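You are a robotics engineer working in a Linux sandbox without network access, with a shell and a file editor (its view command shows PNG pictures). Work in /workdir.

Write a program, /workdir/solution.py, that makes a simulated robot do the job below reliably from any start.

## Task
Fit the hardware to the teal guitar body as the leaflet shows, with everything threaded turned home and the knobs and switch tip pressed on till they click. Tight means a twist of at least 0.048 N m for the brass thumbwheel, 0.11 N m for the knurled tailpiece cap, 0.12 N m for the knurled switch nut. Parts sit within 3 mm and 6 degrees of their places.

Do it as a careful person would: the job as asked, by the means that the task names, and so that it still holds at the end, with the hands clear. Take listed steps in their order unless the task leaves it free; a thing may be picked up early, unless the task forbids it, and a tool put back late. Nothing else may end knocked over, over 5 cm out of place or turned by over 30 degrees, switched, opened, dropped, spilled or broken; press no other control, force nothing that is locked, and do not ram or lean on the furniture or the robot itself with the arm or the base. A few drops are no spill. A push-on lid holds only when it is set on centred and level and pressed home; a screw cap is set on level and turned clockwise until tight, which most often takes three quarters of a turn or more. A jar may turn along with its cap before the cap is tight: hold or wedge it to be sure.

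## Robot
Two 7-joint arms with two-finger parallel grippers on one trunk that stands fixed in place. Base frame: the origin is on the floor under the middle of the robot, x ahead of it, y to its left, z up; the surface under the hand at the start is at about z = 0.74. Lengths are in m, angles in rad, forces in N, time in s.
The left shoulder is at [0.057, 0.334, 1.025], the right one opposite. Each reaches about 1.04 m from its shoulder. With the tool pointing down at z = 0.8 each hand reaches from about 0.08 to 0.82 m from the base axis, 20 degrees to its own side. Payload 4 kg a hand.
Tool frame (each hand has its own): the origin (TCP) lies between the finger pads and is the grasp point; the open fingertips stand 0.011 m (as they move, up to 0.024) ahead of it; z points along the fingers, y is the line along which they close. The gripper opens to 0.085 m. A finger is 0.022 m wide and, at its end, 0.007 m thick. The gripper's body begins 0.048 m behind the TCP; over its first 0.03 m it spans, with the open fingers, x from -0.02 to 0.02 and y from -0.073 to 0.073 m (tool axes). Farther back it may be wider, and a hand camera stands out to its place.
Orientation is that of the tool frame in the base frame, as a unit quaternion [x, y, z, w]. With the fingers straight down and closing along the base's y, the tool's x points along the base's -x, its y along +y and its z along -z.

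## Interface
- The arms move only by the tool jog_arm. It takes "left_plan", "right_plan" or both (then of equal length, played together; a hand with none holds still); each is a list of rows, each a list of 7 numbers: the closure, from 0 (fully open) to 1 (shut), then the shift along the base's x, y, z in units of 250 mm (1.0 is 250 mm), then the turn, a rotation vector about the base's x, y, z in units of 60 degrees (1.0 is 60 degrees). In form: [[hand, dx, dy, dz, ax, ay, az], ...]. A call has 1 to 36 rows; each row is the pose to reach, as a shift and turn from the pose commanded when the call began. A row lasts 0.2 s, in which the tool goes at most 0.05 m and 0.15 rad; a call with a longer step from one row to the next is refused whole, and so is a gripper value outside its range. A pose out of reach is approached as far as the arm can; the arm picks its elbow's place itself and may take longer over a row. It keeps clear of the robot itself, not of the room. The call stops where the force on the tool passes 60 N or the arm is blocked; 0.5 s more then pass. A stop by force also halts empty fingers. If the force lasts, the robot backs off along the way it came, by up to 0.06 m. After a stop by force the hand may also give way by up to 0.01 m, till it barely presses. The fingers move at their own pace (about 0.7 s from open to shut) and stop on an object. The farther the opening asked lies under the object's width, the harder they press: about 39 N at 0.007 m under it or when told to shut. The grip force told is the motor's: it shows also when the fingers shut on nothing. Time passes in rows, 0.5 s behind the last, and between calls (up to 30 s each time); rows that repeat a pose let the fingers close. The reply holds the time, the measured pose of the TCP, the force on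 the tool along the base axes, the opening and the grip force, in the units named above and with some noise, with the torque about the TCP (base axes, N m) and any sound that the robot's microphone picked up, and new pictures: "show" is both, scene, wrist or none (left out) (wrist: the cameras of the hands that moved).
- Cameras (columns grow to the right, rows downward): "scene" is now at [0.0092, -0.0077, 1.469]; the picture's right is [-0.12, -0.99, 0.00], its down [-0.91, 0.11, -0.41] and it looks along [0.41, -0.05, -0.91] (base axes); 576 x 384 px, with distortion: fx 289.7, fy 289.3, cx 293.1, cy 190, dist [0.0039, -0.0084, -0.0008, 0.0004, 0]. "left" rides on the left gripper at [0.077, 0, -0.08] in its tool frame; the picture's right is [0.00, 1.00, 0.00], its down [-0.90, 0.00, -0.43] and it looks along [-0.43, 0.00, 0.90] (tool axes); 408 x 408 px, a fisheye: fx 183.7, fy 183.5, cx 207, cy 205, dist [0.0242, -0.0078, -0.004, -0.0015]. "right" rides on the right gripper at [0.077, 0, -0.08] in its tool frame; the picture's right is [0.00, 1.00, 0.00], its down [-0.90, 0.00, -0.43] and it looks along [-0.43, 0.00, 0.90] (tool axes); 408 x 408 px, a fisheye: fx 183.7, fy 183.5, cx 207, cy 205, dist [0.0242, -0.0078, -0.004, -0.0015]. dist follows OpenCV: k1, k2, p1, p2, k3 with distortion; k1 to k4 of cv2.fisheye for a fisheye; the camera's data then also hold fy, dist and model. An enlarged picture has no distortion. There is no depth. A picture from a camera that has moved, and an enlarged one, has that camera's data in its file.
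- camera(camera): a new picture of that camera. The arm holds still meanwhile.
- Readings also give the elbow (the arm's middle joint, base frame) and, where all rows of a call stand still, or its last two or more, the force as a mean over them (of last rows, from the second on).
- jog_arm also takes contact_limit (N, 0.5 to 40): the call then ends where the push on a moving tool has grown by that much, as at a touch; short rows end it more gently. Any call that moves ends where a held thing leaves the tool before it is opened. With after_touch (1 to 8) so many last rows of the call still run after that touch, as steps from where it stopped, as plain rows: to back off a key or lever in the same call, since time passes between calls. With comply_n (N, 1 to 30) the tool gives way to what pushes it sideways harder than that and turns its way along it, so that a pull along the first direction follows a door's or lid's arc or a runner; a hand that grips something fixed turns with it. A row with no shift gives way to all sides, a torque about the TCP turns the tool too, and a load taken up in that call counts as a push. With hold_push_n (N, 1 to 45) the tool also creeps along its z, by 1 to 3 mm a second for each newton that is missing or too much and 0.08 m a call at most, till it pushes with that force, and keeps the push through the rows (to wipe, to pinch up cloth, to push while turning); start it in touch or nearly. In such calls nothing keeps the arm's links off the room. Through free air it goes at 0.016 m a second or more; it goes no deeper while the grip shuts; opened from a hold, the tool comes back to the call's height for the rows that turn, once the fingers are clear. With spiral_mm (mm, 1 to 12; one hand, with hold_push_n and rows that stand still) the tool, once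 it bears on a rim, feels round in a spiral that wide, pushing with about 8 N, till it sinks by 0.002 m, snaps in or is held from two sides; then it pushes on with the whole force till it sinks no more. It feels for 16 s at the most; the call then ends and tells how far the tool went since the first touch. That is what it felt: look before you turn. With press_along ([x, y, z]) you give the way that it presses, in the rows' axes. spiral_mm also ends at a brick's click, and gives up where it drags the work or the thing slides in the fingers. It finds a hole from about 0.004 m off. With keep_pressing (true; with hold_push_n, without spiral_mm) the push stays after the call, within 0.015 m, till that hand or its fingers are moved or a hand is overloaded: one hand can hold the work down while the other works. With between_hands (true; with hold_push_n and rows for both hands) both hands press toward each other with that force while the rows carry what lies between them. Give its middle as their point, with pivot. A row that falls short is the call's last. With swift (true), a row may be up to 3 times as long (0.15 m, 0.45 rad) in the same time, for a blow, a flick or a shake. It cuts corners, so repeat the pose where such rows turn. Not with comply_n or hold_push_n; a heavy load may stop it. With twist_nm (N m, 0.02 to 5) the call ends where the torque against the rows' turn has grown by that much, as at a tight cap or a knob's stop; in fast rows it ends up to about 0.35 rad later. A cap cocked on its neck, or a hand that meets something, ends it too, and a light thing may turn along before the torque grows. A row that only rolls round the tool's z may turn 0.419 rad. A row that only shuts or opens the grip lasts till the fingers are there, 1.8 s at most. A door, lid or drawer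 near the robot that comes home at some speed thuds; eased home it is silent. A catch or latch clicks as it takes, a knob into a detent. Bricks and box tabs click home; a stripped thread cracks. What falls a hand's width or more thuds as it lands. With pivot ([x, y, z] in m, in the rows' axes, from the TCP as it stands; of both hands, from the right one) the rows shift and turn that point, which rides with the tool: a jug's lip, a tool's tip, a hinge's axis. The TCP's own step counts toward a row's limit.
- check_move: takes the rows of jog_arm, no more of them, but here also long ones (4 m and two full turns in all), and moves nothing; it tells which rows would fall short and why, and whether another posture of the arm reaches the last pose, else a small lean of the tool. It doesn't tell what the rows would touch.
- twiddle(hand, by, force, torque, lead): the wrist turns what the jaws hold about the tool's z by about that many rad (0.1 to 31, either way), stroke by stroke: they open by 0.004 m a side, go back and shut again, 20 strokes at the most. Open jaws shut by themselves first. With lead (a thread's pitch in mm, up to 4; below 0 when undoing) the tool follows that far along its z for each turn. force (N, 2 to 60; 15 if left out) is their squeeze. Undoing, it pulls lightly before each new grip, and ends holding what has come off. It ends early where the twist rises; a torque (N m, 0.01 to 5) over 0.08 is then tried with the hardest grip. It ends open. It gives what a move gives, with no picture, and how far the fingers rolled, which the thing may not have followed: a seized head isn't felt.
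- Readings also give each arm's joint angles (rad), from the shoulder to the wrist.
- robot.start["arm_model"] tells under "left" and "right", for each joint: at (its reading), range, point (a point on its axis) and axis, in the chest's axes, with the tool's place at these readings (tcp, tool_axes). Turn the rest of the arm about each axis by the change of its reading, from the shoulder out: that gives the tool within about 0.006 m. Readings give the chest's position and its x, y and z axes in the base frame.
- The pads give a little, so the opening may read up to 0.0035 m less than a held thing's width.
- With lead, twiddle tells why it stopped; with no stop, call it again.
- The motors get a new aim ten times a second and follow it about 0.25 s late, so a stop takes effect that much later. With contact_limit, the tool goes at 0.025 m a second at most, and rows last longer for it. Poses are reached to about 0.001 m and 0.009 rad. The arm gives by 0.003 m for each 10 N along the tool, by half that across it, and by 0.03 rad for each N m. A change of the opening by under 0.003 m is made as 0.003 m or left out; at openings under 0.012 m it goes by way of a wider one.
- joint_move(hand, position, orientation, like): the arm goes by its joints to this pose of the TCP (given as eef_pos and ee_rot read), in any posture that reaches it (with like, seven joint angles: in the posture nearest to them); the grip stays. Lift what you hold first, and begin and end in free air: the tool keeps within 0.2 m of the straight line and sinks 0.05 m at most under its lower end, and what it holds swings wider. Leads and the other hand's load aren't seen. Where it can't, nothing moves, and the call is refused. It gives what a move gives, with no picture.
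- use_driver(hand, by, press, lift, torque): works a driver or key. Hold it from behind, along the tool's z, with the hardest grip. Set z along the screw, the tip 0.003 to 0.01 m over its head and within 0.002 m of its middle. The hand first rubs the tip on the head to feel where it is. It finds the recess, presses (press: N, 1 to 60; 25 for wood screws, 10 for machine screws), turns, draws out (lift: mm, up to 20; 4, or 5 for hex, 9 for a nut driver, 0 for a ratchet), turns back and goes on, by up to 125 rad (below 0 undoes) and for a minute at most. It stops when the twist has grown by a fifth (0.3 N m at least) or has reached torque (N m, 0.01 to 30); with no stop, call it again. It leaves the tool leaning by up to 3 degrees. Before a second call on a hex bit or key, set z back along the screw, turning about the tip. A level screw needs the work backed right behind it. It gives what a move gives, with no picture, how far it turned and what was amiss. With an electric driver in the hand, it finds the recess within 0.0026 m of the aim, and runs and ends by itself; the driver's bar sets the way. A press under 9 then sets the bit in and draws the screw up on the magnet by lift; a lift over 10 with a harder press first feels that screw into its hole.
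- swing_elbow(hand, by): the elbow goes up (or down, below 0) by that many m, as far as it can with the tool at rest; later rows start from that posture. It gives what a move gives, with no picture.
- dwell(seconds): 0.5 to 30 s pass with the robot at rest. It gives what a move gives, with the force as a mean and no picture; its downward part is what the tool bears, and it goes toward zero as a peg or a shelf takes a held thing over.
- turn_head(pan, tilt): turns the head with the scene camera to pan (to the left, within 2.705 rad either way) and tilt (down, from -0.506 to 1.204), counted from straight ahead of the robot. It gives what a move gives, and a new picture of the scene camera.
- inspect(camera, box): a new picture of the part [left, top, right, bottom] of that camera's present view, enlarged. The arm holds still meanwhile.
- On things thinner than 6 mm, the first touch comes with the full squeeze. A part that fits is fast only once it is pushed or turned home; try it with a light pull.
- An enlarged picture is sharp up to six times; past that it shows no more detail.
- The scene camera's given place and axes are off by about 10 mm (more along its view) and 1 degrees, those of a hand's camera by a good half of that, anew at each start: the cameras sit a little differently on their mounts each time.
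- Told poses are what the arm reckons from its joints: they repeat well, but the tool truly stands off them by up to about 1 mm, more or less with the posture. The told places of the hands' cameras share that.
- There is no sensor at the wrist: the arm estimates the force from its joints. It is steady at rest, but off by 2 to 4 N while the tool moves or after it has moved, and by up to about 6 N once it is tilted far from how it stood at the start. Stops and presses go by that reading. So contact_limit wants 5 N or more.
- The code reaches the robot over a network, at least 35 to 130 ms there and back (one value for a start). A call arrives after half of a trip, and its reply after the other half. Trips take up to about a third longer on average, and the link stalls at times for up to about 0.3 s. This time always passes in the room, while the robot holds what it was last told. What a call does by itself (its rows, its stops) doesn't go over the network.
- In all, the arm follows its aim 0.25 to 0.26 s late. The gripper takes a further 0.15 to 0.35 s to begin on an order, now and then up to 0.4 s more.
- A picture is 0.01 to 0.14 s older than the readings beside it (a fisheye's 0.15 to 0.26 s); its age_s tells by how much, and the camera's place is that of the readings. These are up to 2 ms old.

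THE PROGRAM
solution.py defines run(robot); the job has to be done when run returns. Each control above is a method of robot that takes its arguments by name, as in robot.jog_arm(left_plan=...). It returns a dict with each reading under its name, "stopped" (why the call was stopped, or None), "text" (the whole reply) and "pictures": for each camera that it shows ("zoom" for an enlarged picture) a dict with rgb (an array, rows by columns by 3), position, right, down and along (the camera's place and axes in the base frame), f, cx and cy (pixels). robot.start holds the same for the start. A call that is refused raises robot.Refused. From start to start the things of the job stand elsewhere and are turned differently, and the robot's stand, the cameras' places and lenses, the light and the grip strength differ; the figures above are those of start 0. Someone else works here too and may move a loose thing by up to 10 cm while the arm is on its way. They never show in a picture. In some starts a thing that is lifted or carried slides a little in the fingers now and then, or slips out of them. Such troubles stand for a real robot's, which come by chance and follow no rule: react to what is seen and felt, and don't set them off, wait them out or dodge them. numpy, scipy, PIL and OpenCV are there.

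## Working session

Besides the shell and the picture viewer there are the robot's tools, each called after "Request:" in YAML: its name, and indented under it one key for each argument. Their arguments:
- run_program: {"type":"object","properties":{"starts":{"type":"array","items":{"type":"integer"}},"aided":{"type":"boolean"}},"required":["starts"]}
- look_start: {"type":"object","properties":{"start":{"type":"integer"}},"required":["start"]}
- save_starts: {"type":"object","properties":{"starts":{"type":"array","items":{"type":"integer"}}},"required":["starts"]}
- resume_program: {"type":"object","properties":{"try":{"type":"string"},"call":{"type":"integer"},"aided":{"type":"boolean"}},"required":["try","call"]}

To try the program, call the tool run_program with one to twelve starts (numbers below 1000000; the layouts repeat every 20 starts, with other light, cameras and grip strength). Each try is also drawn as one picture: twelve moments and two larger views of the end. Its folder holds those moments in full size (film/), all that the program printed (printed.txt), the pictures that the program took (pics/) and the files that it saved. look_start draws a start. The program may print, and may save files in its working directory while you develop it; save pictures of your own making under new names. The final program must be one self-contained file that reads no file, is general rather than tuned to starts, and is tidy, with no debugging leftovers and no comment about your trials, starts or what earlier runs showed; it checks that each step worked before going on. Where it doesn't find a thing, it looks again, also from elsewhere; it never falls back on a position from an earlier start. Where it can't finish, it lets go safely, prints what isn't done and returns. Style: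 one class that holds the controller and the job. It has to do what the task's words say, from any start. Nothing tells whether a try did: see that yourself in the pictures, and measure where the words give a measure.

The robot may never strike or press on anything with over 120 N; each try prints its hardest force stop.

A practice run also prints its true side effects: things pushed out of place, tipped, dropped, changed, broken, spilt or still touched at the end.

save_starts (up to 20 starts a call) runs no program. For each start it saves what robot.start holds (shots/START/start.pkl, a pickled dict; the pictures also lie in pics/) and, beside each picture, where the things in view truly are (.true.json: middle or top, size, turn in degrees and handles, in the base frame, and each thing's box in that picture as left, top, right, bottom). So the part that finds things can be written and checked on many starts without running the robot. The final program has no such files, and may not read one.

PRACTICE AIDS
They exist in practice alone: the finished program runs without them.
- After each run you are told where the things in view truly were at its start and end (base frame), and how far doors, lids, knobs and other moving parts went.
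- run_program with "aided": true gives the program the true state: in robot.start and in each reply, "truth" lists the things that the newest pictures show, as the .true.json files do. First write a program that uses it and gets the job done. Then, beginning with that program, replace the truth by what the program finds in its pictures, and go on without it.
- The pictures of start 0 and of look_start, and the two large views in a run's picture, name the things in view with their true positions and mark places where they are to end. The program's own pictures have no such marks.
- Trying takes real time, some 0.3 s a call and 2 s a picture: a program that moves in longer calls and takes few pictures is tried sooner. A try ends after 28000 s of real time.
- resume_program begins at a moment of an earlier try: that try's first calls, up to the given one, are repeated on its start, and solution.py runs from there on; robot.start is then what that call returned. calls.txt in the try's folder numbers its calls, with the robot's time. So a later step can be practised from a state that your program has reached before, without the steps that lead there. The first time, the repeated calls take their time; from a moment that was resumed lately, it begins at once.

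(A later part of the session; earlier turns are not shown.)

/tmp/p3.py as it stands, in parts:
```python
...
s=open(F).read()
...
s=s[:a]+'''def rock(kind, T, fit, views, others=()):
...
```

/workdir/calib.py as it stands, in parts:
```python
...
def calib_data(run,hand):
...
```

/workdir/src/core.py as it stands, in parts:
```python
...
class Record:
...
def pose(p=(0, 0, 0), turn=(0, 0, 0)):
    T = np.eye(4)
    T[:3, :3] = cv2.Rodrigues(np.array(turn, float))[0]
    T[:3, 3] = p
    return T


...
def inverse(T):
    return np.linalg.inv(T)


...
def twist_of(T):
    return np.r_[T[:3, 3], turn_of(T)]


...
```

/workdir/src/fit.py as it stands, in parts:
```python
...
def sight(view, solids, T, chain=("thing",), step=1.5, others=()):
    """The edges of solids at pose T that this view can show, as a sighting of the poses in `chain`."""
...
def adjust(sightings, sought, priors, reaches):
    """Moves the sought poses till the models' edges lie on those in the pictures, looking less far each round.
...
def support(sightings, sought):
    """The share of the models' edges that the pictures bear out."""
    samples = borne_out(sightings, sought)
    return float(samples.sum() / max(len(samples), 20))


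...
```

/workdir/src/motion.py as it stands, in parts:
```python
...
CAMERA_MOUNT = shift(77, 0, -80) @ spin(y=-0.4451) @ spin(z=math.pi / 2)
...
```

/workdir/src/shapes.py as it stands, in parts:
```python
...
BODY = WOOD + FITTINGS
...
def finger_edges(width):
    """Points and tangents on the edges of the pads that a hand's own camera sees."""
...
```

```bash
cd /workdir && cat > /tmp/t6.py <<'EOF'
exec(open('/workdir/calib.py').read().split("if __name__")[0])
for run,hand in (('028_start47','right'),('028_start44','right'),('028_start54','left')):
    run='/workdir/runs/'+run
    views,nums,line=calib_data(run,hand); b=nums[1]; body=pose(b[:3],b[3:])
    print(run,[ (round(v.lens.fx),round(v.lens.cx),round(v.lens.cy)) for v in views[:12:2]])
    f0s=[v.lens.fx for v in views]
    fingers=[Record(view=v,points=finger_edges(v.width)[0],tangents=finger_edges(v.width)[1],chain=["camera",inverse(CAMERA_MOUNT)]) for v in views[::4]]
    V=[(v,f'stop {i//4}') for i,v in enumerate(views) if i%4]
    def sightings(found):
        out=[]
        for v,stop in V:
            v.camera=v.told@inverse(found['camera']); s=sight(v,BODY,found['body'],step=2.0); s.chain=['camera',inverse(v.told),stop,'body']; out.append(s)
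        return out
    for sc in (0.98,0.99,1.0,1.01,1.02):
        for v,f0 in zip(views,f0s): v.lens.fx=v.lens.fy=f0*sc
        f={'camera':pose(nums[0][:3],nums[0][3:]/200),'body':body,**{f'stop {i}':np.eye(4) for i in range(3)}}
        pri={'camera':(np.eye(4),[8]*3+[0.012]*3),'body':(body,[5,5,5,1e-4,1e-4,0.05])}
        pri.update({f'stop {i}':(np.eye(4),[1.0]*3+[1e-6]*3) for i in range(3)})
        for _ in range(3): f=adjust(fingers+sightings(f),f,pri,(4,3,2,1.5,1,0.7))
        st=[f[f'stop {i}'][:3,3] for i in range(3)]
        print(sc,(twist_of(f['camera'])*[1,1,1,200,200,200]).round(1),'body',f['body'][:3,3].round(1),'s1',(st[1]-st[0]).round(1),'s2',(st[2]-st[0]).round(1),round(support(fingers,f),3),round(support(sightings(f),f),3),flush=True)
EOF
python3 /tmp/t6.py | sed -E 's/ +/ /g'; grep -h -A1 "lowered" runs/028_start*/log.txt | grep -B1 pushed | grep -v '^--' | sed -E 's/^\[[^]]*\] //' | paste - - | cut -c1-150; grep -E "strokes|twiddled" runs/028_start47/log.txt | tail -7 | cut -c1-120
```

```text
/workdir/runs/028_start47 [(95, 204, 204), (639, 393, 231), (321, 204, 59), (814, -9, 274), (590, 204, 0), (501, 155, 331)]
0.98 [-4.1 -7. 3. -0.7 -1. -0.5] body [571. -13.7 783. ] s1 [1.1 0.2 0.9] s2 [-2.3 3.5 -0.9] 0.898 0.782
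0.99 [-4. -6.7 3.9 -0.2 -1.1 -0.5] body [570.2 -13.9 781.8] s1 [0.7 0.2 0.4] s2 [-1.7 3.1 -0.4] 0.907 0.799
1.0 [-4. -6.5 4.9 0.2 -1.2 -0.5] body [569.3 -14.1 780.6] s1 [ 0.3 0.2 -0.1] s2 [-1.2 2.7 -0. ] 0.912 0.807
1.01 [-3.9 -6.3 5.9 0.6 -1.3 -0.5] body [568.5 -14.3 779.4] s1 [-0.1 0.2 -0.6] s2 [-0.7 2.3 0.4] 0.912 0.807
1.02 [-3.8 -6.1 6.9 0.9 -1.4 -0.5] body [567.7 -14.6 778.1] s1 [-0.5 0.2 -1.2] s2 [-0.2 2. 0.8] 0.912 0.797
/workdir/runs/028_start44 [(95, 204, 204), (640, 390, 239), (321, 204, 59), (836, -28, 232), (590, 204, 0), (500, 159, 334)]
0.98 [ 1. -7.1 -0.4 -0.8 -2.4 -0.6] body [457. 76.6 784.2] s1 [0.8 0.3 1.3] s2 [-1.6 1.6 -0.5] 0.87 0.777
0.99 [ 1.1 -6.8 0.5 -0.4 -2.5 -0.6] body [456.1 76.4 782.9] s1 [0.4 0.2 0.8] s2 [-1.1 1.2 -0.1] 0.878 0.789
1.0 [ 1.1 -6.6 1.5 0.1 -2.6 -0.6] body [455.3 76.2 781.7] s1 [-0.1 0.2 0.2] s2 [-0.5 0.9 0.4] 0.887 0.796
1.01 [ 1.2 -6.4 2.5 0.4 -2.7 -0.6] body [454.5 76. 780.5] s1 [-0.5 0.2 -0.4] s2 [-0. 0.5 0.8] 0.889 0.789
1.02 [ 1.3 -6.3 3.4 0.7 -2.8 -0.6] body [453.7 75.7 779.3] s1 [-0.8 0.2 -0.9] s2 [0.5 0.2 1.2] 0.891 0.778
/workdir/runs/028_start54 [(95, 204, 204), (644, 393, 246), (321, 204, 59), (850, -88, 174), (590, 204, 0), (314, 77, 472)]
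0.98 [ 7.5 -1.9 -2.7 -1.6 -0.3 -0.9] body [461.5 -8.6 784.7] s1 [ 1.7 -0. 0.8] s2 [-0.3 -1. -1. ] 0.895 0.8
0.99 [ 7.5 -1.6 -1.7 -1.1 -0.4 -0.9] body [460.6 -8.5 783.4] s1 [ 1.2 -0. 0.3] s2 [ 0.3 -0.5 -0.4] 0.902 0.81
1.0 [ 7.6 -1.3 -0.8 -0.6 -0.4 -0.9] body [459.7 -8.4 782.2] s1 [ 0.8 -0. -0.2] s2 [0.9 0. 0.2] 0.908 0.814
1.01 [ 7.6 -1.1 0.1 -0.2 -0.5 -1. ] body [458.8 -8.3 781. ] s1 [ 0.3 -0. -0.8] s2 [1.4 0.5 0.7] 0.91 0.815
1.02 [ 7.6 -0.9 1. 0.3 -0.5 -1. ] body [458. -8.2 779.8] s1 [-0.1 0. -1.3] s2 [2. 0.9 1.3] 0.911 0.804
lowered 0 foot 22.52 wanted 21.50 [-0.15 -0.56] [-1.9, 1.1, -0.1] 9.90	pushed 22.32 [-3.6, -0.7, 27.3] 0
[1782s 2661r #904] strokes None [-0.28  0.11  0.4 ] -0.47 [-1.1, 1.9, -1.1]
[1816s 2705r #905]     twiddle ['fingers rolled: 7.994', 'strokes: 4']
[1816s 2705r #905] twiddled [-0.78  0.51 -0.4 ] 29.90
[1847s 2749r #907]     twiddle ['fingers rolled: 4.311', 'strokes: 4', 'stopped: the twist at the wrist rose to the torq
[1847s 2749r #907] twiddled [-0.88  0.51 -0.7 ] 28.90
[1858s 2766r #908]     twiddle ['fingers rolled: 0.035', 'strokes: 2', 'stopped: the twist at the wrist rose to the torq
[1858s 2766r #908] twiddled [-0.98  0.71 -0.6 ] 28.90
```

```bash
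cd /workdir && ls src && wc -l src/*.py && cat src/core.py src/shapes.py
```

```text
core.py
end.py
find.py
fit.py
grasp.py
job.py
motion.py
see.py
shapes.py
   242 src/core.py
     6 src/end.py
   308 src/find.py
   150 src/fit.py
   276 src/grasp.py
   322 src/job.py
   365 src/motion.py
   242 src/see.py
   170 src/shapes.py
  2081 total
import itertools
import math

import cv2
import numpy as np
from scipy.spatial.transform import Rotation


class Record:
    def __init__(self, **fields):
        vars(self).update(fields)


# ---------------------------------------------------------------- poses (4x4, mm and rad)

UP = np.array([0.0, 0.0, 1.0])


def pose(p=(0, 0, 0), turn=(0, 0, 0)):
    T = np.eye(4)
    T[:3, :3] = cv2.Rodrigues(np.array(turn, float))[0]
    T[:3, 3] = p
    return T


def shift(x=0.0, y=0.0, z=0.0):
    return pose((x, y, z))


def spin(x=0.0, y=0.0, z=0.0):
    return pose(turn=(x, y, z))


def inverse(T):
    return np.linalg.inv(T)


def apply(T, points):
    return np.asarray(points, float) @ T[:3, :3].T + T[:3, 3]


def turn_of(T):
    return Rotation.from_matrix(T[:3, :3]).as_rotvec()


def twist_of(T):
    return np.r_[T[:3, 3], turn_of(T)]


def placed(T, p):
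    out = T.copy()
    out[:3, 3] = p
    return out


def between(A, B, share):
    return placed(pose(turn=share * turn_of(B @ inverse(A))) @ A, A[:3, 3] + share * (B[:3, 3] - A[:3, 3]))


def heading(v):
    return math.atan2(v[1], v[0])


def wrap(angle, period=2 * math.pi):
    return (angle + period / 2) % period - period / 2


def norm(v):
    return float(np.linalg.norm(v))


def leg(hypotenuse, other):
    return math.sqrt(max(hypotenuse ** 2 - other ** 2, 0))


def unit(v):
    return v / max(norm(v), 1e-9)


# ---------------------------------------------------------------- solids and their edges

def solid(profile, at=(0, 0), core=(0, 0), hollow=False, rims=None, sides=True, knurled=False):
    """A rectangle of half sizes `core`, widened by the radii of `profile`: (radius, height) pairs.

    `rims` lists the profile's corners that show as edges even inside its outline (all of them if left out).
    """
    profile = np.array(profile, float)
    return Record(at=np.array(at, float), core=np.array(core, float), r=profile[:, 0], z=profile[:, 1],
                  hollow=hollow, rims=range(len(profile)) if rims is None else rims, sides=sides, knurled=knurled)


def inside(solids, points, margin=0.0):
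    """Which points lie in the solids grown by `margin`; hollow ones cut into those before them."""
    x, y, z = points[..., 0], points[..., 1], points[..., 2]
    hit = np.zeros(x.shape, bool)
    for s in solids:
        grow = -margin if s.hollow else margin
        ends = abs(margin) if s.hollow and margin < 0 else grow
        dx, dy = np.abs(x - s.at[0]) - s.core[0], np.abs(y - s.at[1]) - s.core[1]
        out = np.hypot(np.maximum(dx, 0), np.maximum(dy, 0)) + np.minimum(np.maximum(dx, dy), 0)
        here = (z >= s.z[0] - ends) & (z <= s.z[-1] + ends) & (out <= np.interp(z, s.z, s.r) + grow)
        hit = hit & ~here if s.hollow else hit | here
    return hit


def rim_samples(s, k, step):
    """Points and tangents round the k-th corner of a solid's profile."""
    r, (a, b) = s.r[k], s.core
    count = max(int(r * math.pi / 2 / step + 0.5), 0 if a or b else 3)
    points, tangents = [], []
    for q, (sx, sy) in enumerate(((1, 1), (-1, 1), (-1, -1), (1, -1))):
        t = (q + (np.arange(count) + 0.5) / max(count, 1)) * math.pi / 2
        points.append(np.c_[sx * a + r * np.cos(t), sy * b + r * np.sin(t)])
        tangents.append(np.c_[-np.sin(t), np.cos(t)])
        half = b if q % 2 else a
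        n = int(2 * half / step + 0.5)
        t = ((np.arange(n) + 0.5) / max(n, 1) * 2 - 1) * half
        edge = np.full(n, sx * (a + r) if q % 2 else sy * (b + r))
        points.append(np.c_[edge, t] if q % 2 else np.c_[t, edge])
        tangents.append(np.tile((0.0, 1.0) if q % 2 else (1.0, 0.0), (n, 1)))
    points, tangents = np.vstack(points) + s.at, np.vstack(tangents)
    return np.c_[points, np.full(len(points), s.z[k])], np.c_[tangents, np.zeros(len(points))]


def side_samples(s, eye, step):
    """Points and tangents along the two outlines that a solid's wall shows from `eye`."""
    points, tangents = [np.zeros((0, 3))], [np.zeros((0, 3))]
    for r0, z0, r1, z1 in zip(s.r, s.z, s.r[1:], s.z[1:]):
        n = int((z1 - z0) / step + 0.3)
        for sign in (1, -1) if n else ():
            corner = s.at
            for _ in range(2):
                d = eye[:2] - corner
                cos = (r0 + (r1 - r0) / (z1 - z0) * (eye[2] - z0)) / max(norm(d), 1e-6)
                angle = heading(d) + sign * math.acos(min(1.0, max(-1.0, cos)))
                out = np.array([math.cos(angle), math.sin(angle)])
                corner = s.at + np.sign(out) * s.core
            if abs(cos) < 0.9:
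                a, b = np.r_[corner + r0 * out, z0], np.r_[corner + r1 * out, z1]
                points.append(a + np.outer((np.arange(n) + 0.5) / n, b - a))
                tangents.append(np.tile((b - a) / norm(b - a), (n, 1)))
    return np.vstack(points), np.vstack(tangents)


def horizon_samples(s, k, eye, step):
    """The stretch of a rim that lies on the solid's outline as seen from `eye`."""
    points, tangents = rim_samples(s, k, step)
    ray = eye - points
    out = ray[:, 0] * tangents[:, 1] - ray[:, 1] * tangents[:, 0]
    r, z = np.r_[-1, s.r, -1], np.r_[s.z[0], s.z, s.z[-1]]
    below, above = (out * (z[i + 1] - z[i]) > ray[:, 2] * (r[i + 1] - r[i]) for i in (k, k + 1))
    return points[below != above], tangents[below != above]


def knurl_samples(s, eye, step):
    """A few of the ridges on a knurled wall that faces `eye`."""
    angles = heading(eye) + np.array([-0.7, -0.25, 0.25, 0.7] if math.hypot(*eye[:2]) > 1.3 * abs(eye[2] - s.z.mean()) else [])
    points = [(s.r[0] * math.cos(a), s.r[0] * math.sin(a), z) for a in angles for z in np.arange(s.z[0] + 2, s.z[-1] - 1, step)]
    return np.reshape(points, (-1, 3)), np.tile(UP, (len(points), 1))


def all_edges(solids, eye, step):
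    pieces = [rim_samples(s, k, step) for s in solids for k in s.rims]
    for s in solids:
        if s.sides and not s.hollow:
            pieces += [horizon_samples(s, k, eye, step) for k in range(len(s.z)) if k not in s.rims]
            pieces += [side_samples(s, eye, step)] + ([knurl_samples(s, eye, step)] if s.knurled else [])
    return np.vstack([p for p, _ in pieces]), np.vstack([t for _, t in pieces])


def hidden(solids, points, eye, margin=-0.15):
    """Which points have one of the solids between them and `eye`."""
    ray = eye - points
    ray /= np.linalg.norm(ray, axis=1, keepdims=True)
    steps = np.r_[0.6, np.arange(1.2, 20, 1.4), np.geomspace(21, 110, 8)]
    return inside(solids, points[:, None] + ray[:, None] * steps[:, None], margin).any(axis=1)


# ---------------------------------------------------------------- pictures

def camera_pose(picture):
    axes = np.column_stack([picture[k] for k in ("right", "down", "along")])
    u, _, vt = np.linalg.svd(axes)
    T = np.eye(4)
    T[:3, :3], T[:3, 3] = u @ vt, 1000 * np.array(picture["position"])
    return T


def project(lens, points):
    """Pixels of points given in the camera's frame."""
    x, y, z = points[..., 0], points[..., 1], points[..., 2]
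    if lens.dist is None:
        scale = 1 / np.maximum(z, 1.0)
    else:
        r = np.maximum(np.hypot(x, y), 1e-9)
        t = np.arctan2(r, z)
        scale = t * (1 + sum(k * t ** (2 * i + 2) for i, k in enumerate(lens.dist))) / r
    return np.stack([lens.cx + lens.fx * x * scale, lens.cy + lens.fy * y * scale], axis=-1)


def lens_of(picture):
    fisheye = picture.get("model") == "fisheye"
    return Record(fx=picture["f"], fy=picture.get("fy", picture["f"]), cx=picture["cx"], cy=picture["cy"],
                  dist=list(picture["dist"]) if fisheye else None, size=picture["rgb"].shape[1::-1])


def prepare(rgb):
    """The picture smoothed and brought to a common brightness, and the gradient that its grain gives."""
    image = cv2.GaussianBlur(rgb.astype(np.float32), (0, 0), 0.8)
    image *= 130 / max(float(np.percentile(image.max(axis=2), 60)), 60.0)
    slope = np.linalg.norm(image[1:-1, 2:] - image[1:-1, :-2], axis=2) / 2
    return image, float(np.percentile(slope, 40))


def sample(image, pixels):
    flat = pixels.reshape(len(pixels), -1, 2).astype(np.float32)
    values = cv2.remap(image, flat, None, cv2.INTER_LINEAR, borderMode=cv2.BORDER_REPLICATE)
    return values.reshape(pixels.shape[:-1] + image.shape[2:])


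def in_frame(lens, pixels, border=2):
    return ((pixels >= border) & (pixels <= np.array(lens.size) - 1 - border)).all(axis=-1)


def edge_strength(view, pixels, normals, reach):
    """How clearly (0 to 1) an edge crosses each normal at every whole pixel within `reach`."""
    along = normals[:, ::-1] * (1, -1)
    across = np.arange(-reach - 2, reach + 3)
    taps = np.linspace(-2.4, 2.4, 5)
    grid = (pixels[:, None, None] + across[:, None, None] * normals[:, None, None]
            + taps[:, None] * along[:, None, None])
    colours = sample(view.image, grid)
    slope = (colours[:, 2:] - colours[:, :-2]) / 2
    level = np.linalg.norm(slope.mean(axis=2), axis=-1)
    aslant = np.linalg.norm(colours[:, 1:-1, -1] - colours[:, 1:-1, 0], axis=-1) / 4.8
    peak = (level[:, 1:-1] >= level[:, :-2]) & (level[:, 1:-1] > level[:, 2:])
    bend = np.minimum(level[:, :-2] - 2 * level[:, 1:-1] + level[:, 2:], -1e-6)
    offset = across[2:-2] + np.clip((level[:, :-2] - level[:, 2:]) / (2 * bend), -0.5, 0.5)
    clear = np.maximum(level - 0.7 * aslant - 0.6 * view.grain, 0)[:, 1:-1]
    return peak * clear / (clear + 2.0 + view.grain), offset


# ---------------------------------------------------------------- what the things look like (mm)

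def block(a, b, corner, z0, z1, **options):
    return solid([(corner, z0), (corner, z1)], core=(a - corner, b - corner), **options)


def drum(r, z0, z1, **options):
    return solid([(r, z0), (r, z1)], **options)


def pin(r, z0, z1, at):
    return solid([(r, z0), (r, z1 - 1), (r - 1, z1)], at=at, rims=[1, 2])


def poles(r, z):
    return [drum(r, z - 0.1, z, at=(10.2 * i - 25.5, y), rims=[1], sides=False) for i in range(6) for y in (9.5, -9.5)]


def kind(name, hand, solids, half, height, tone, wall, span, bite, usual=(0,), fallen=(), rights=30, flips=False, bonus=0.0):
    """A sort of part: z is its way up, x its length; `flips` if it looks the same upside down.

    The pads take it by a `wall` (from and to which height), `span` apart and best `bite` deep. It rests at some
    `usual` tilts and at others once `fallen`; let go at a tilt under `rights` it stands up. `bonus` favours it over
    plainer shapes in a search.
    """
    return Record(name=name, hand=hand, solids=solids, half=half, height=height, tone=tone, wall=wall, span=span, bite=bite,
                  usual=usual, rests=usual + fallen, rights=rights, flips=flips, bonus=bonus, round=half[0] == half[1])


TIPPED = 30
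TONES = {"grey": ((0.28, 0.6), (0.85, 1.12), (0.75, 1.15)), "metal": ((0.22, 2), (0.75, 1.15), (0.42, 1.2)),
         "silver": ((0.45, 2), (0.75, 1.15), (0.42, 1.2)), "black": ((0, 0.27), (0.75, 1.2), (0.55, 1.3)),
         "cream": ((0.35, 2), (0.8, 1.08), (0.5, 0.92)), "brass": ((0.35, 2), (0.7, 1.05), (0.25, 0.8)),
         "amber": ((0.35, 2), (0.4, 0.78), (0, 0.27))}
PAD = kind("foam pad", "right", [block(32.9, 16.8, 0.5, 0, 11.8)], (33, 17), 12, "grey", (0, 11.8), 33.6, 6.8, fallen=(90,), rights=45, flips=True)
SILVER = kind("silver pickup", "right", [block(34.7, 18.8, 3, 0, 27.5)] + poles(2.45, 27.7),
              (35, 19), 28, "silver", (0, 27.5), 37.6, 9, fallen=(90, 180, 270), rights=40, bonus=0.15)
BLACK = kind("black pickup", "right", [block(34.9, 18.9, 3, 0, 24.1)]
             + [block(34.9, 9.15, 9.15, 24.1, 27.3, at=(0, y), rims=[1]) for y in (9.5, -9.5)] + poles(2.35, 27.8),
             (35, 19), 28, "black", (0, 24.1), 37.8, 6.1, fallen=(90, 180, 270), rights=40, bonus=0.1)
RING = kind("pickup ring", "right", [block(43.8, 23.3, 3, 0, 8.9), block(35.7, 19.7, 2, 0, 8.9, hollow=True)],
            (44, 23.5), 9, "cream", (0, 8.9), 46.6, 7.4, rights=50, flips=True, bonus=0.15)
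WHEEL = kind("thumbwheel", "left", [drum(8.8, 0, 5), drum(2.65, 0, 5, hollow=True)],
             (9, 9), 5, "brass", (0, 5), 17.6, 5.5, fallen=(90, 180), rights=45, flips=True)
BRIDGE = kind("saddle bridge", "left", [block(43.8, 6.75, 0.3, 0, 8.8), block(30, 4, 0.3, 8.8, 10, rims=[1])]
              + [drum(3.15, 0, 8.8, at=(x, 0), hollow=True) for x in (37, -37)],
              (44, 7), 10, "metal", (0, 8.8), 13.5, 7.3, (0, 90), (180, 270), rights=42, bonus=0.08)
BAR = kind("tailpiece", "left", [block(50.7, 8.85, 0.3, 0, 13.7)] + [drum(4.6, 0, 13.7, at=(x, 0), hollow=True) for x in (41, -41)],
           (51, 9), 14, "metal", (0, 13.7), 17.7, 11.7, (0, 90), rights=42, flips=True)
CAP = kind("tailpiece cap", "left", [drum(7.85, 0, 13.8, knurled=True), drum(4.1, 0, 10, hollow=True, rims=[0])],
           (8, 8), 14, "metal", (0, 13.8), 15.7, 11.8, (0, TIPPED, 90, 180), rights=36)
JACK = kind("jack plate", "left", [solid([(8.1, 0), (9.6, 1.3), (9.6, 19.5)], rims=[1]),
                                   solid([(16, 19.5), (16, 20.3), (15, 21.6)], rims=[2]), drum(7.5, 21.6, 24.1),
                                   drum(4.6, 24.1, 25.4, rims=[1]), drum(3.2, 10, 25.4, hollow=True, rims=[1])],
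            (16, 16), 25.4, "metal", (19.5, 21), 32, 4, (0, 71), rights=12, bonus=0.15)
WASHER = kind("switch washer", "right", [drum(15, 0, 2), drum(6.4, 0, 2, hollow=True)],
              (15, 15), 2, "cream", (0, 2), 30, 4.5, rights=50, flips=True)
NUT = kind("switch nut", "right", [drum(9.7, 0, 6), drum(6.3, 0, 6, hollow=True)],
           (10, 10), 6, "metal", (0, 6), 19.4, 5.8, fallen=(90, 180), rights=45, flips=True)
KNOB = [solid([(11.3, 0), (11.9, 0.6), (11.55, 14), (10.2, 16.2)], rims=[0, 3]), drum(5.8, 16.2, 16.6, rims=[1], sides=False),
        drum(3.1, 0, 12, hollow=True, rims=[0])]
AMBER, VOLUME = (kind(tone + " knob", "left", KNOB, (11.8, 11.8), 16.6, tone, (0.6, 14), 23.5, 11, (0, TIPPED, 90, 180), rights=35, bonus=0.08)
                 for tone in ("amber", "black"))
TIP = kind("switch tip", "right", [solid([(3.8, 0), (5, 4.2), (5, 13.9), (3.8, 17.2)], rims=[0, 3]), drum(2.1, 0, 10, hollow=True, rims=[0])],
           (5, 5), 17.2, "cream", (4.2, 13.9), 10, 9.9, (0, 90, 180), rights=11)

# The body's frame lies in its face: x across, y toward the tail.
BODY_HEIGHT = 44.0
CAVITY_DEPTH, POCKET_DEPTH = 26.0, 15.7
BRIDGE_CAVITY, NECK_CAVITY = (0, 29.3), (0, -56.7)
POSTS, STUDS = [(37, 81.3), (-37, 81.3)], [(41, 129.3), (-41, 129.3)]
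POTS = [(-114, 133.3), (-118, 85.3), (-104, 38.3), (-90, -8.7)]
SWITCH, JACK_HOLE = (-92, -60.7), (-72, 173.3)
FITTINGS = (
    [s for at in POSTS for s in (drum(5.2, 0, 2.5, at=at, rims=[1], sides=False), pin(2.45, 2.5, 19, at))]
    + [s for at in STUDS for s in (drum(7, 0, 3, at=at, rims=[1], sides=False), pin(3.95, 3, 25, at))]
    + [s for at in POTS for s in (drum(5.5, 0, 2, at=at, rims=[], sides=False), pin(2.95, 2, 16, at))]
    + [solid([(5.95, 0), (5.95, 7.2), (5.3, 7.9)], at=SWITCH, rims=[0, 2]), drum(3.4, 7.9, 13.4, at=SWITCH, rims=[1]),
       pin(1.95, 13.4, 26, SWITCH)])
RECESSES = (
    [block(36, 20, 3, -CAVITY_DEPTH, 0, at=at, hollow=True, rims=[1]) for at in (BRIDGE_CAVITY, NECK_CAVITY)]
    + [block(28, 37, 3, -POCKET_DEPTH, 0, at=(0, -135), hollow=True, rims=[]),
       drum(10.3, -25, 0, at=JACK_HOLE, hollow=True, rims=[1])]
    + [drum(2.1, -POCKET_DEPTH - 0.1, -POCKET_DEPTH, at=(x, y), hollow=True, rims=[1]) for x in (18, -18) for y in (-110.7, -152.7)])
WOOD = [block(a, b, 1, -BODY_HEIGHT, 0, at=(0, y), rims=[], sides=False) for a, b, y in ((108, 156, 34), (33, 30, -141))] + RECESSES
BODY = WOOD + FITTINGS
OUTLINE = np.array([(x, y, 0.0) for x, y in (
    (33, -172), (43, -156), (58, -160), (69, -172), (78, -200), (92, -219), (108, -212), (119, -198), (128, -170), (128, -142),
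    (110, -70), (108, -44), (114, -16), (144, 39), (156, 74), (158, 112), (148, 148), (120, 182), (88, 204), (44, 216),
    (0, 220), (-55, 214), (-86, 206), (-118, 186), (-138, 166), (-153, 136), (-158, 105), (-154, 71), (-132, 6), (-126, -48),
    (-131, -119), (-124, -148), (-112, -158), (-100, -156), (-74, -128), (-62, -125), (-48, -131), (-40, -146), (-34, -171))])
FACE = np.vstack([OUTLINE, [(-30, -171, 0), (-30, -96, 0), (30, -96, 0), (30, -171, 0)]])
POCKET_MOUTH = [(-10, -171.5, -POCKET_DEPTH), (10, -171.5, -POCKET_DEPTH)]


def beyond_rim(body, point):
    """How far outside the body's outline a point lies."""
    return -cv2.pointPolygonTest(np.float32(OUTLINE[:, :2]), tuple(apply(inverse(body), (*point[:2], 0))[:2]), True)


BOARD_HEIGHT, STAND_HEIGHT = 8.0, 7.0
BOARD = [block(160, 100, 0.5, 0, BOARD_HEIGHT, rims=[1], sides=False)]
BOARD_EDGES = [((-130, -100), (130, -100)), ((160, -70), (160, 70)), ((130, 100), (-130, 100)), ((-160, 70), (-160, -70))]
BENCH_FRONT = 210.0
LEAFLET = [block(153, 211, 0.5, -3, 0, at=(153, 0), rims=[1], sides=False)]
LEAFLET_LEAN = spin(y=-math.pi / 3)
RAG_HEIGHT = 130.0
CAMERA_AND_WRIST = [((30, -25, -130), (105, 25, -68)), ((30, -46, -168), (88, 46, -140)), ((-48, -48, -360), (48, 48, -200))]
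CABINET = [block(500, 150, 1, 0, 330, at=(0, -450))]


def tip_reach(width):
    """How far the fingertips stand ahead of the TCP."""
    return leg(59.2, width / 2 - 4.9) - 33.4


def gripper_boxes(width):
    """The hand as boxes in the tool's frame: their low and high corners."""
    y, z = width / 2, tip_reach(width)
    half = [((-11, y, z - 37.5), (11, y + 6.7, z)), ((-7, y + 6, z - 38), (7, y + 11, z - 3)),
            ((-7, y + 6, z - 38), (7, y + 15, z - 9)), ((-14, y + 1, z - 60), (14, y + 19, z - 36)),
            ((-20, y + 1, -60), (20, y + 33, z - 42)), ((-20, 0, -90), (20, max(y + 33, 64), -48))]
    boxes = half + [((lo[0], -hi[1], lo[2]), (hi[0], -lo[1], hi[2])) for lo, hi in half]
    return np.array(boxes + [((-40, -44, -200), (40, 44, -80)), ((-57, -24, -124), (-30, 24, -84))], float)


def finger_edges(width):
    """Points and tangents on the edges of the pads that a hand's own camera sees."""
    tip = tip_reach(width)
    back, lines = tip - 37.5, []
    for side in (1, -1):
        face, seam, outer = (side * (width / 2 + y) for y in (0.05, 1.65, 6.65))
        lines += [((11, seam, back), (11, seam, tip - 5), 14), ((11, outer, back), (11, outer, tip - 5), 14),
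                  ((-11, face, back), (-11, face, tip - 5), 14), ((11, face, back), (11, outer, back), 6),
                  ((-6, face, tip), (6, face, tip), 8), ((9.6, face, tip - 1.4), (9.6, outer, tip - 1.4), 6),
                  ((-11, face, back), (-11, seam, back), 2), ((11, face, back), (-11, face, back), 8)]
    points = np.vstack([a + np.outer((np.arange(n) + 0.5) / n, np.subtract(b, a)) for a, b, n in lines])
    tangents = np.vstack([np.tile(np.subtract(b, a) / norm(np.subtract(b, a)), (n, 1)) for a, b, n in lines])
    return points, tangents


def gripper_skin(width):
    """Points all over the hand, its camera and the wrist, in the tool's frame."""
    points = []
    for low, high in [*gripper_boxes(width), *CAMERA_AND_WRIST]:
        counts = np.ceil(np.subtract(high, low) / (4 if high[2] > -10 else 9 if high[2] > -130 else 24)).astype(int) + 1
        grid = np.stack(np.meshgrid(*map(np.linspace, low, high, counts)), axis=-1).reshape(-1, 3)
        points.append(grid[((grid == low) | (grid == high)).any(axis=1)])
    return np.vstack(points)


def seat(kind, at, home, entry, rest=None, tips=None, twist=None):
    """A part's place on the body, with the heights of its foot: `home`, at the `entry`, and at `rest` when only laid on.

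    One that doesn't get home by itself is pressed on, or turned with the fingertips at `tips` up to a `twist` (N m).
    """
    return Record(kind=kind, pose=shift(*at, home), entry=entry, rest=home if rest is None else rest, tips=tips, twist=twist,
                  pressed=rest is not None and twist is None, part=None, fast=False, felt=False, done=False)


def leaflet_steps():
    return ([seat(PAD, at, -CAVITY_DEPTH, 0) for at in (BRIDGE_CAVITY, NECK_CAVITY)]
            + [seat(BLACK, BRIDGE_CAVITY, -14, 0), seat(SILVER, NECK_CAVITY, -14, 0)]
            + [seat(RING, at, 0, 13) for at in (BRIDGE_CAVITY, NECK_CAVITY)]
            + [seat(WHEEL, at, 3, 19, 6.7, 2.5, 0.09) for at in POSTS]
            + [seat(BAR, (0, STUDS[0][1]), 3, 25), seat(BRIDGE, (0, POSTS[0][1]), 8, 19)]
            + [seat(CAP, at, 17.3, 25, 22.7, 19.5, 0.15) for at in STUDS]
            + [seat(JACK, JACK_HOLE, -19.5, 0), seat(WASHER, SWITCH, 0, 8), seat(NUT, SWITCH, 2, 8, 7.4, 3.5, 0.165)]
            + [seat(kind, at, 3.2, 16, 4.3) for kind, at in zip((AMBER, AMBER, VOLUME, VOLUME), POTS)]
            + [seat(TIP, SWITCH, 14.2, 25, 21.5)])
```

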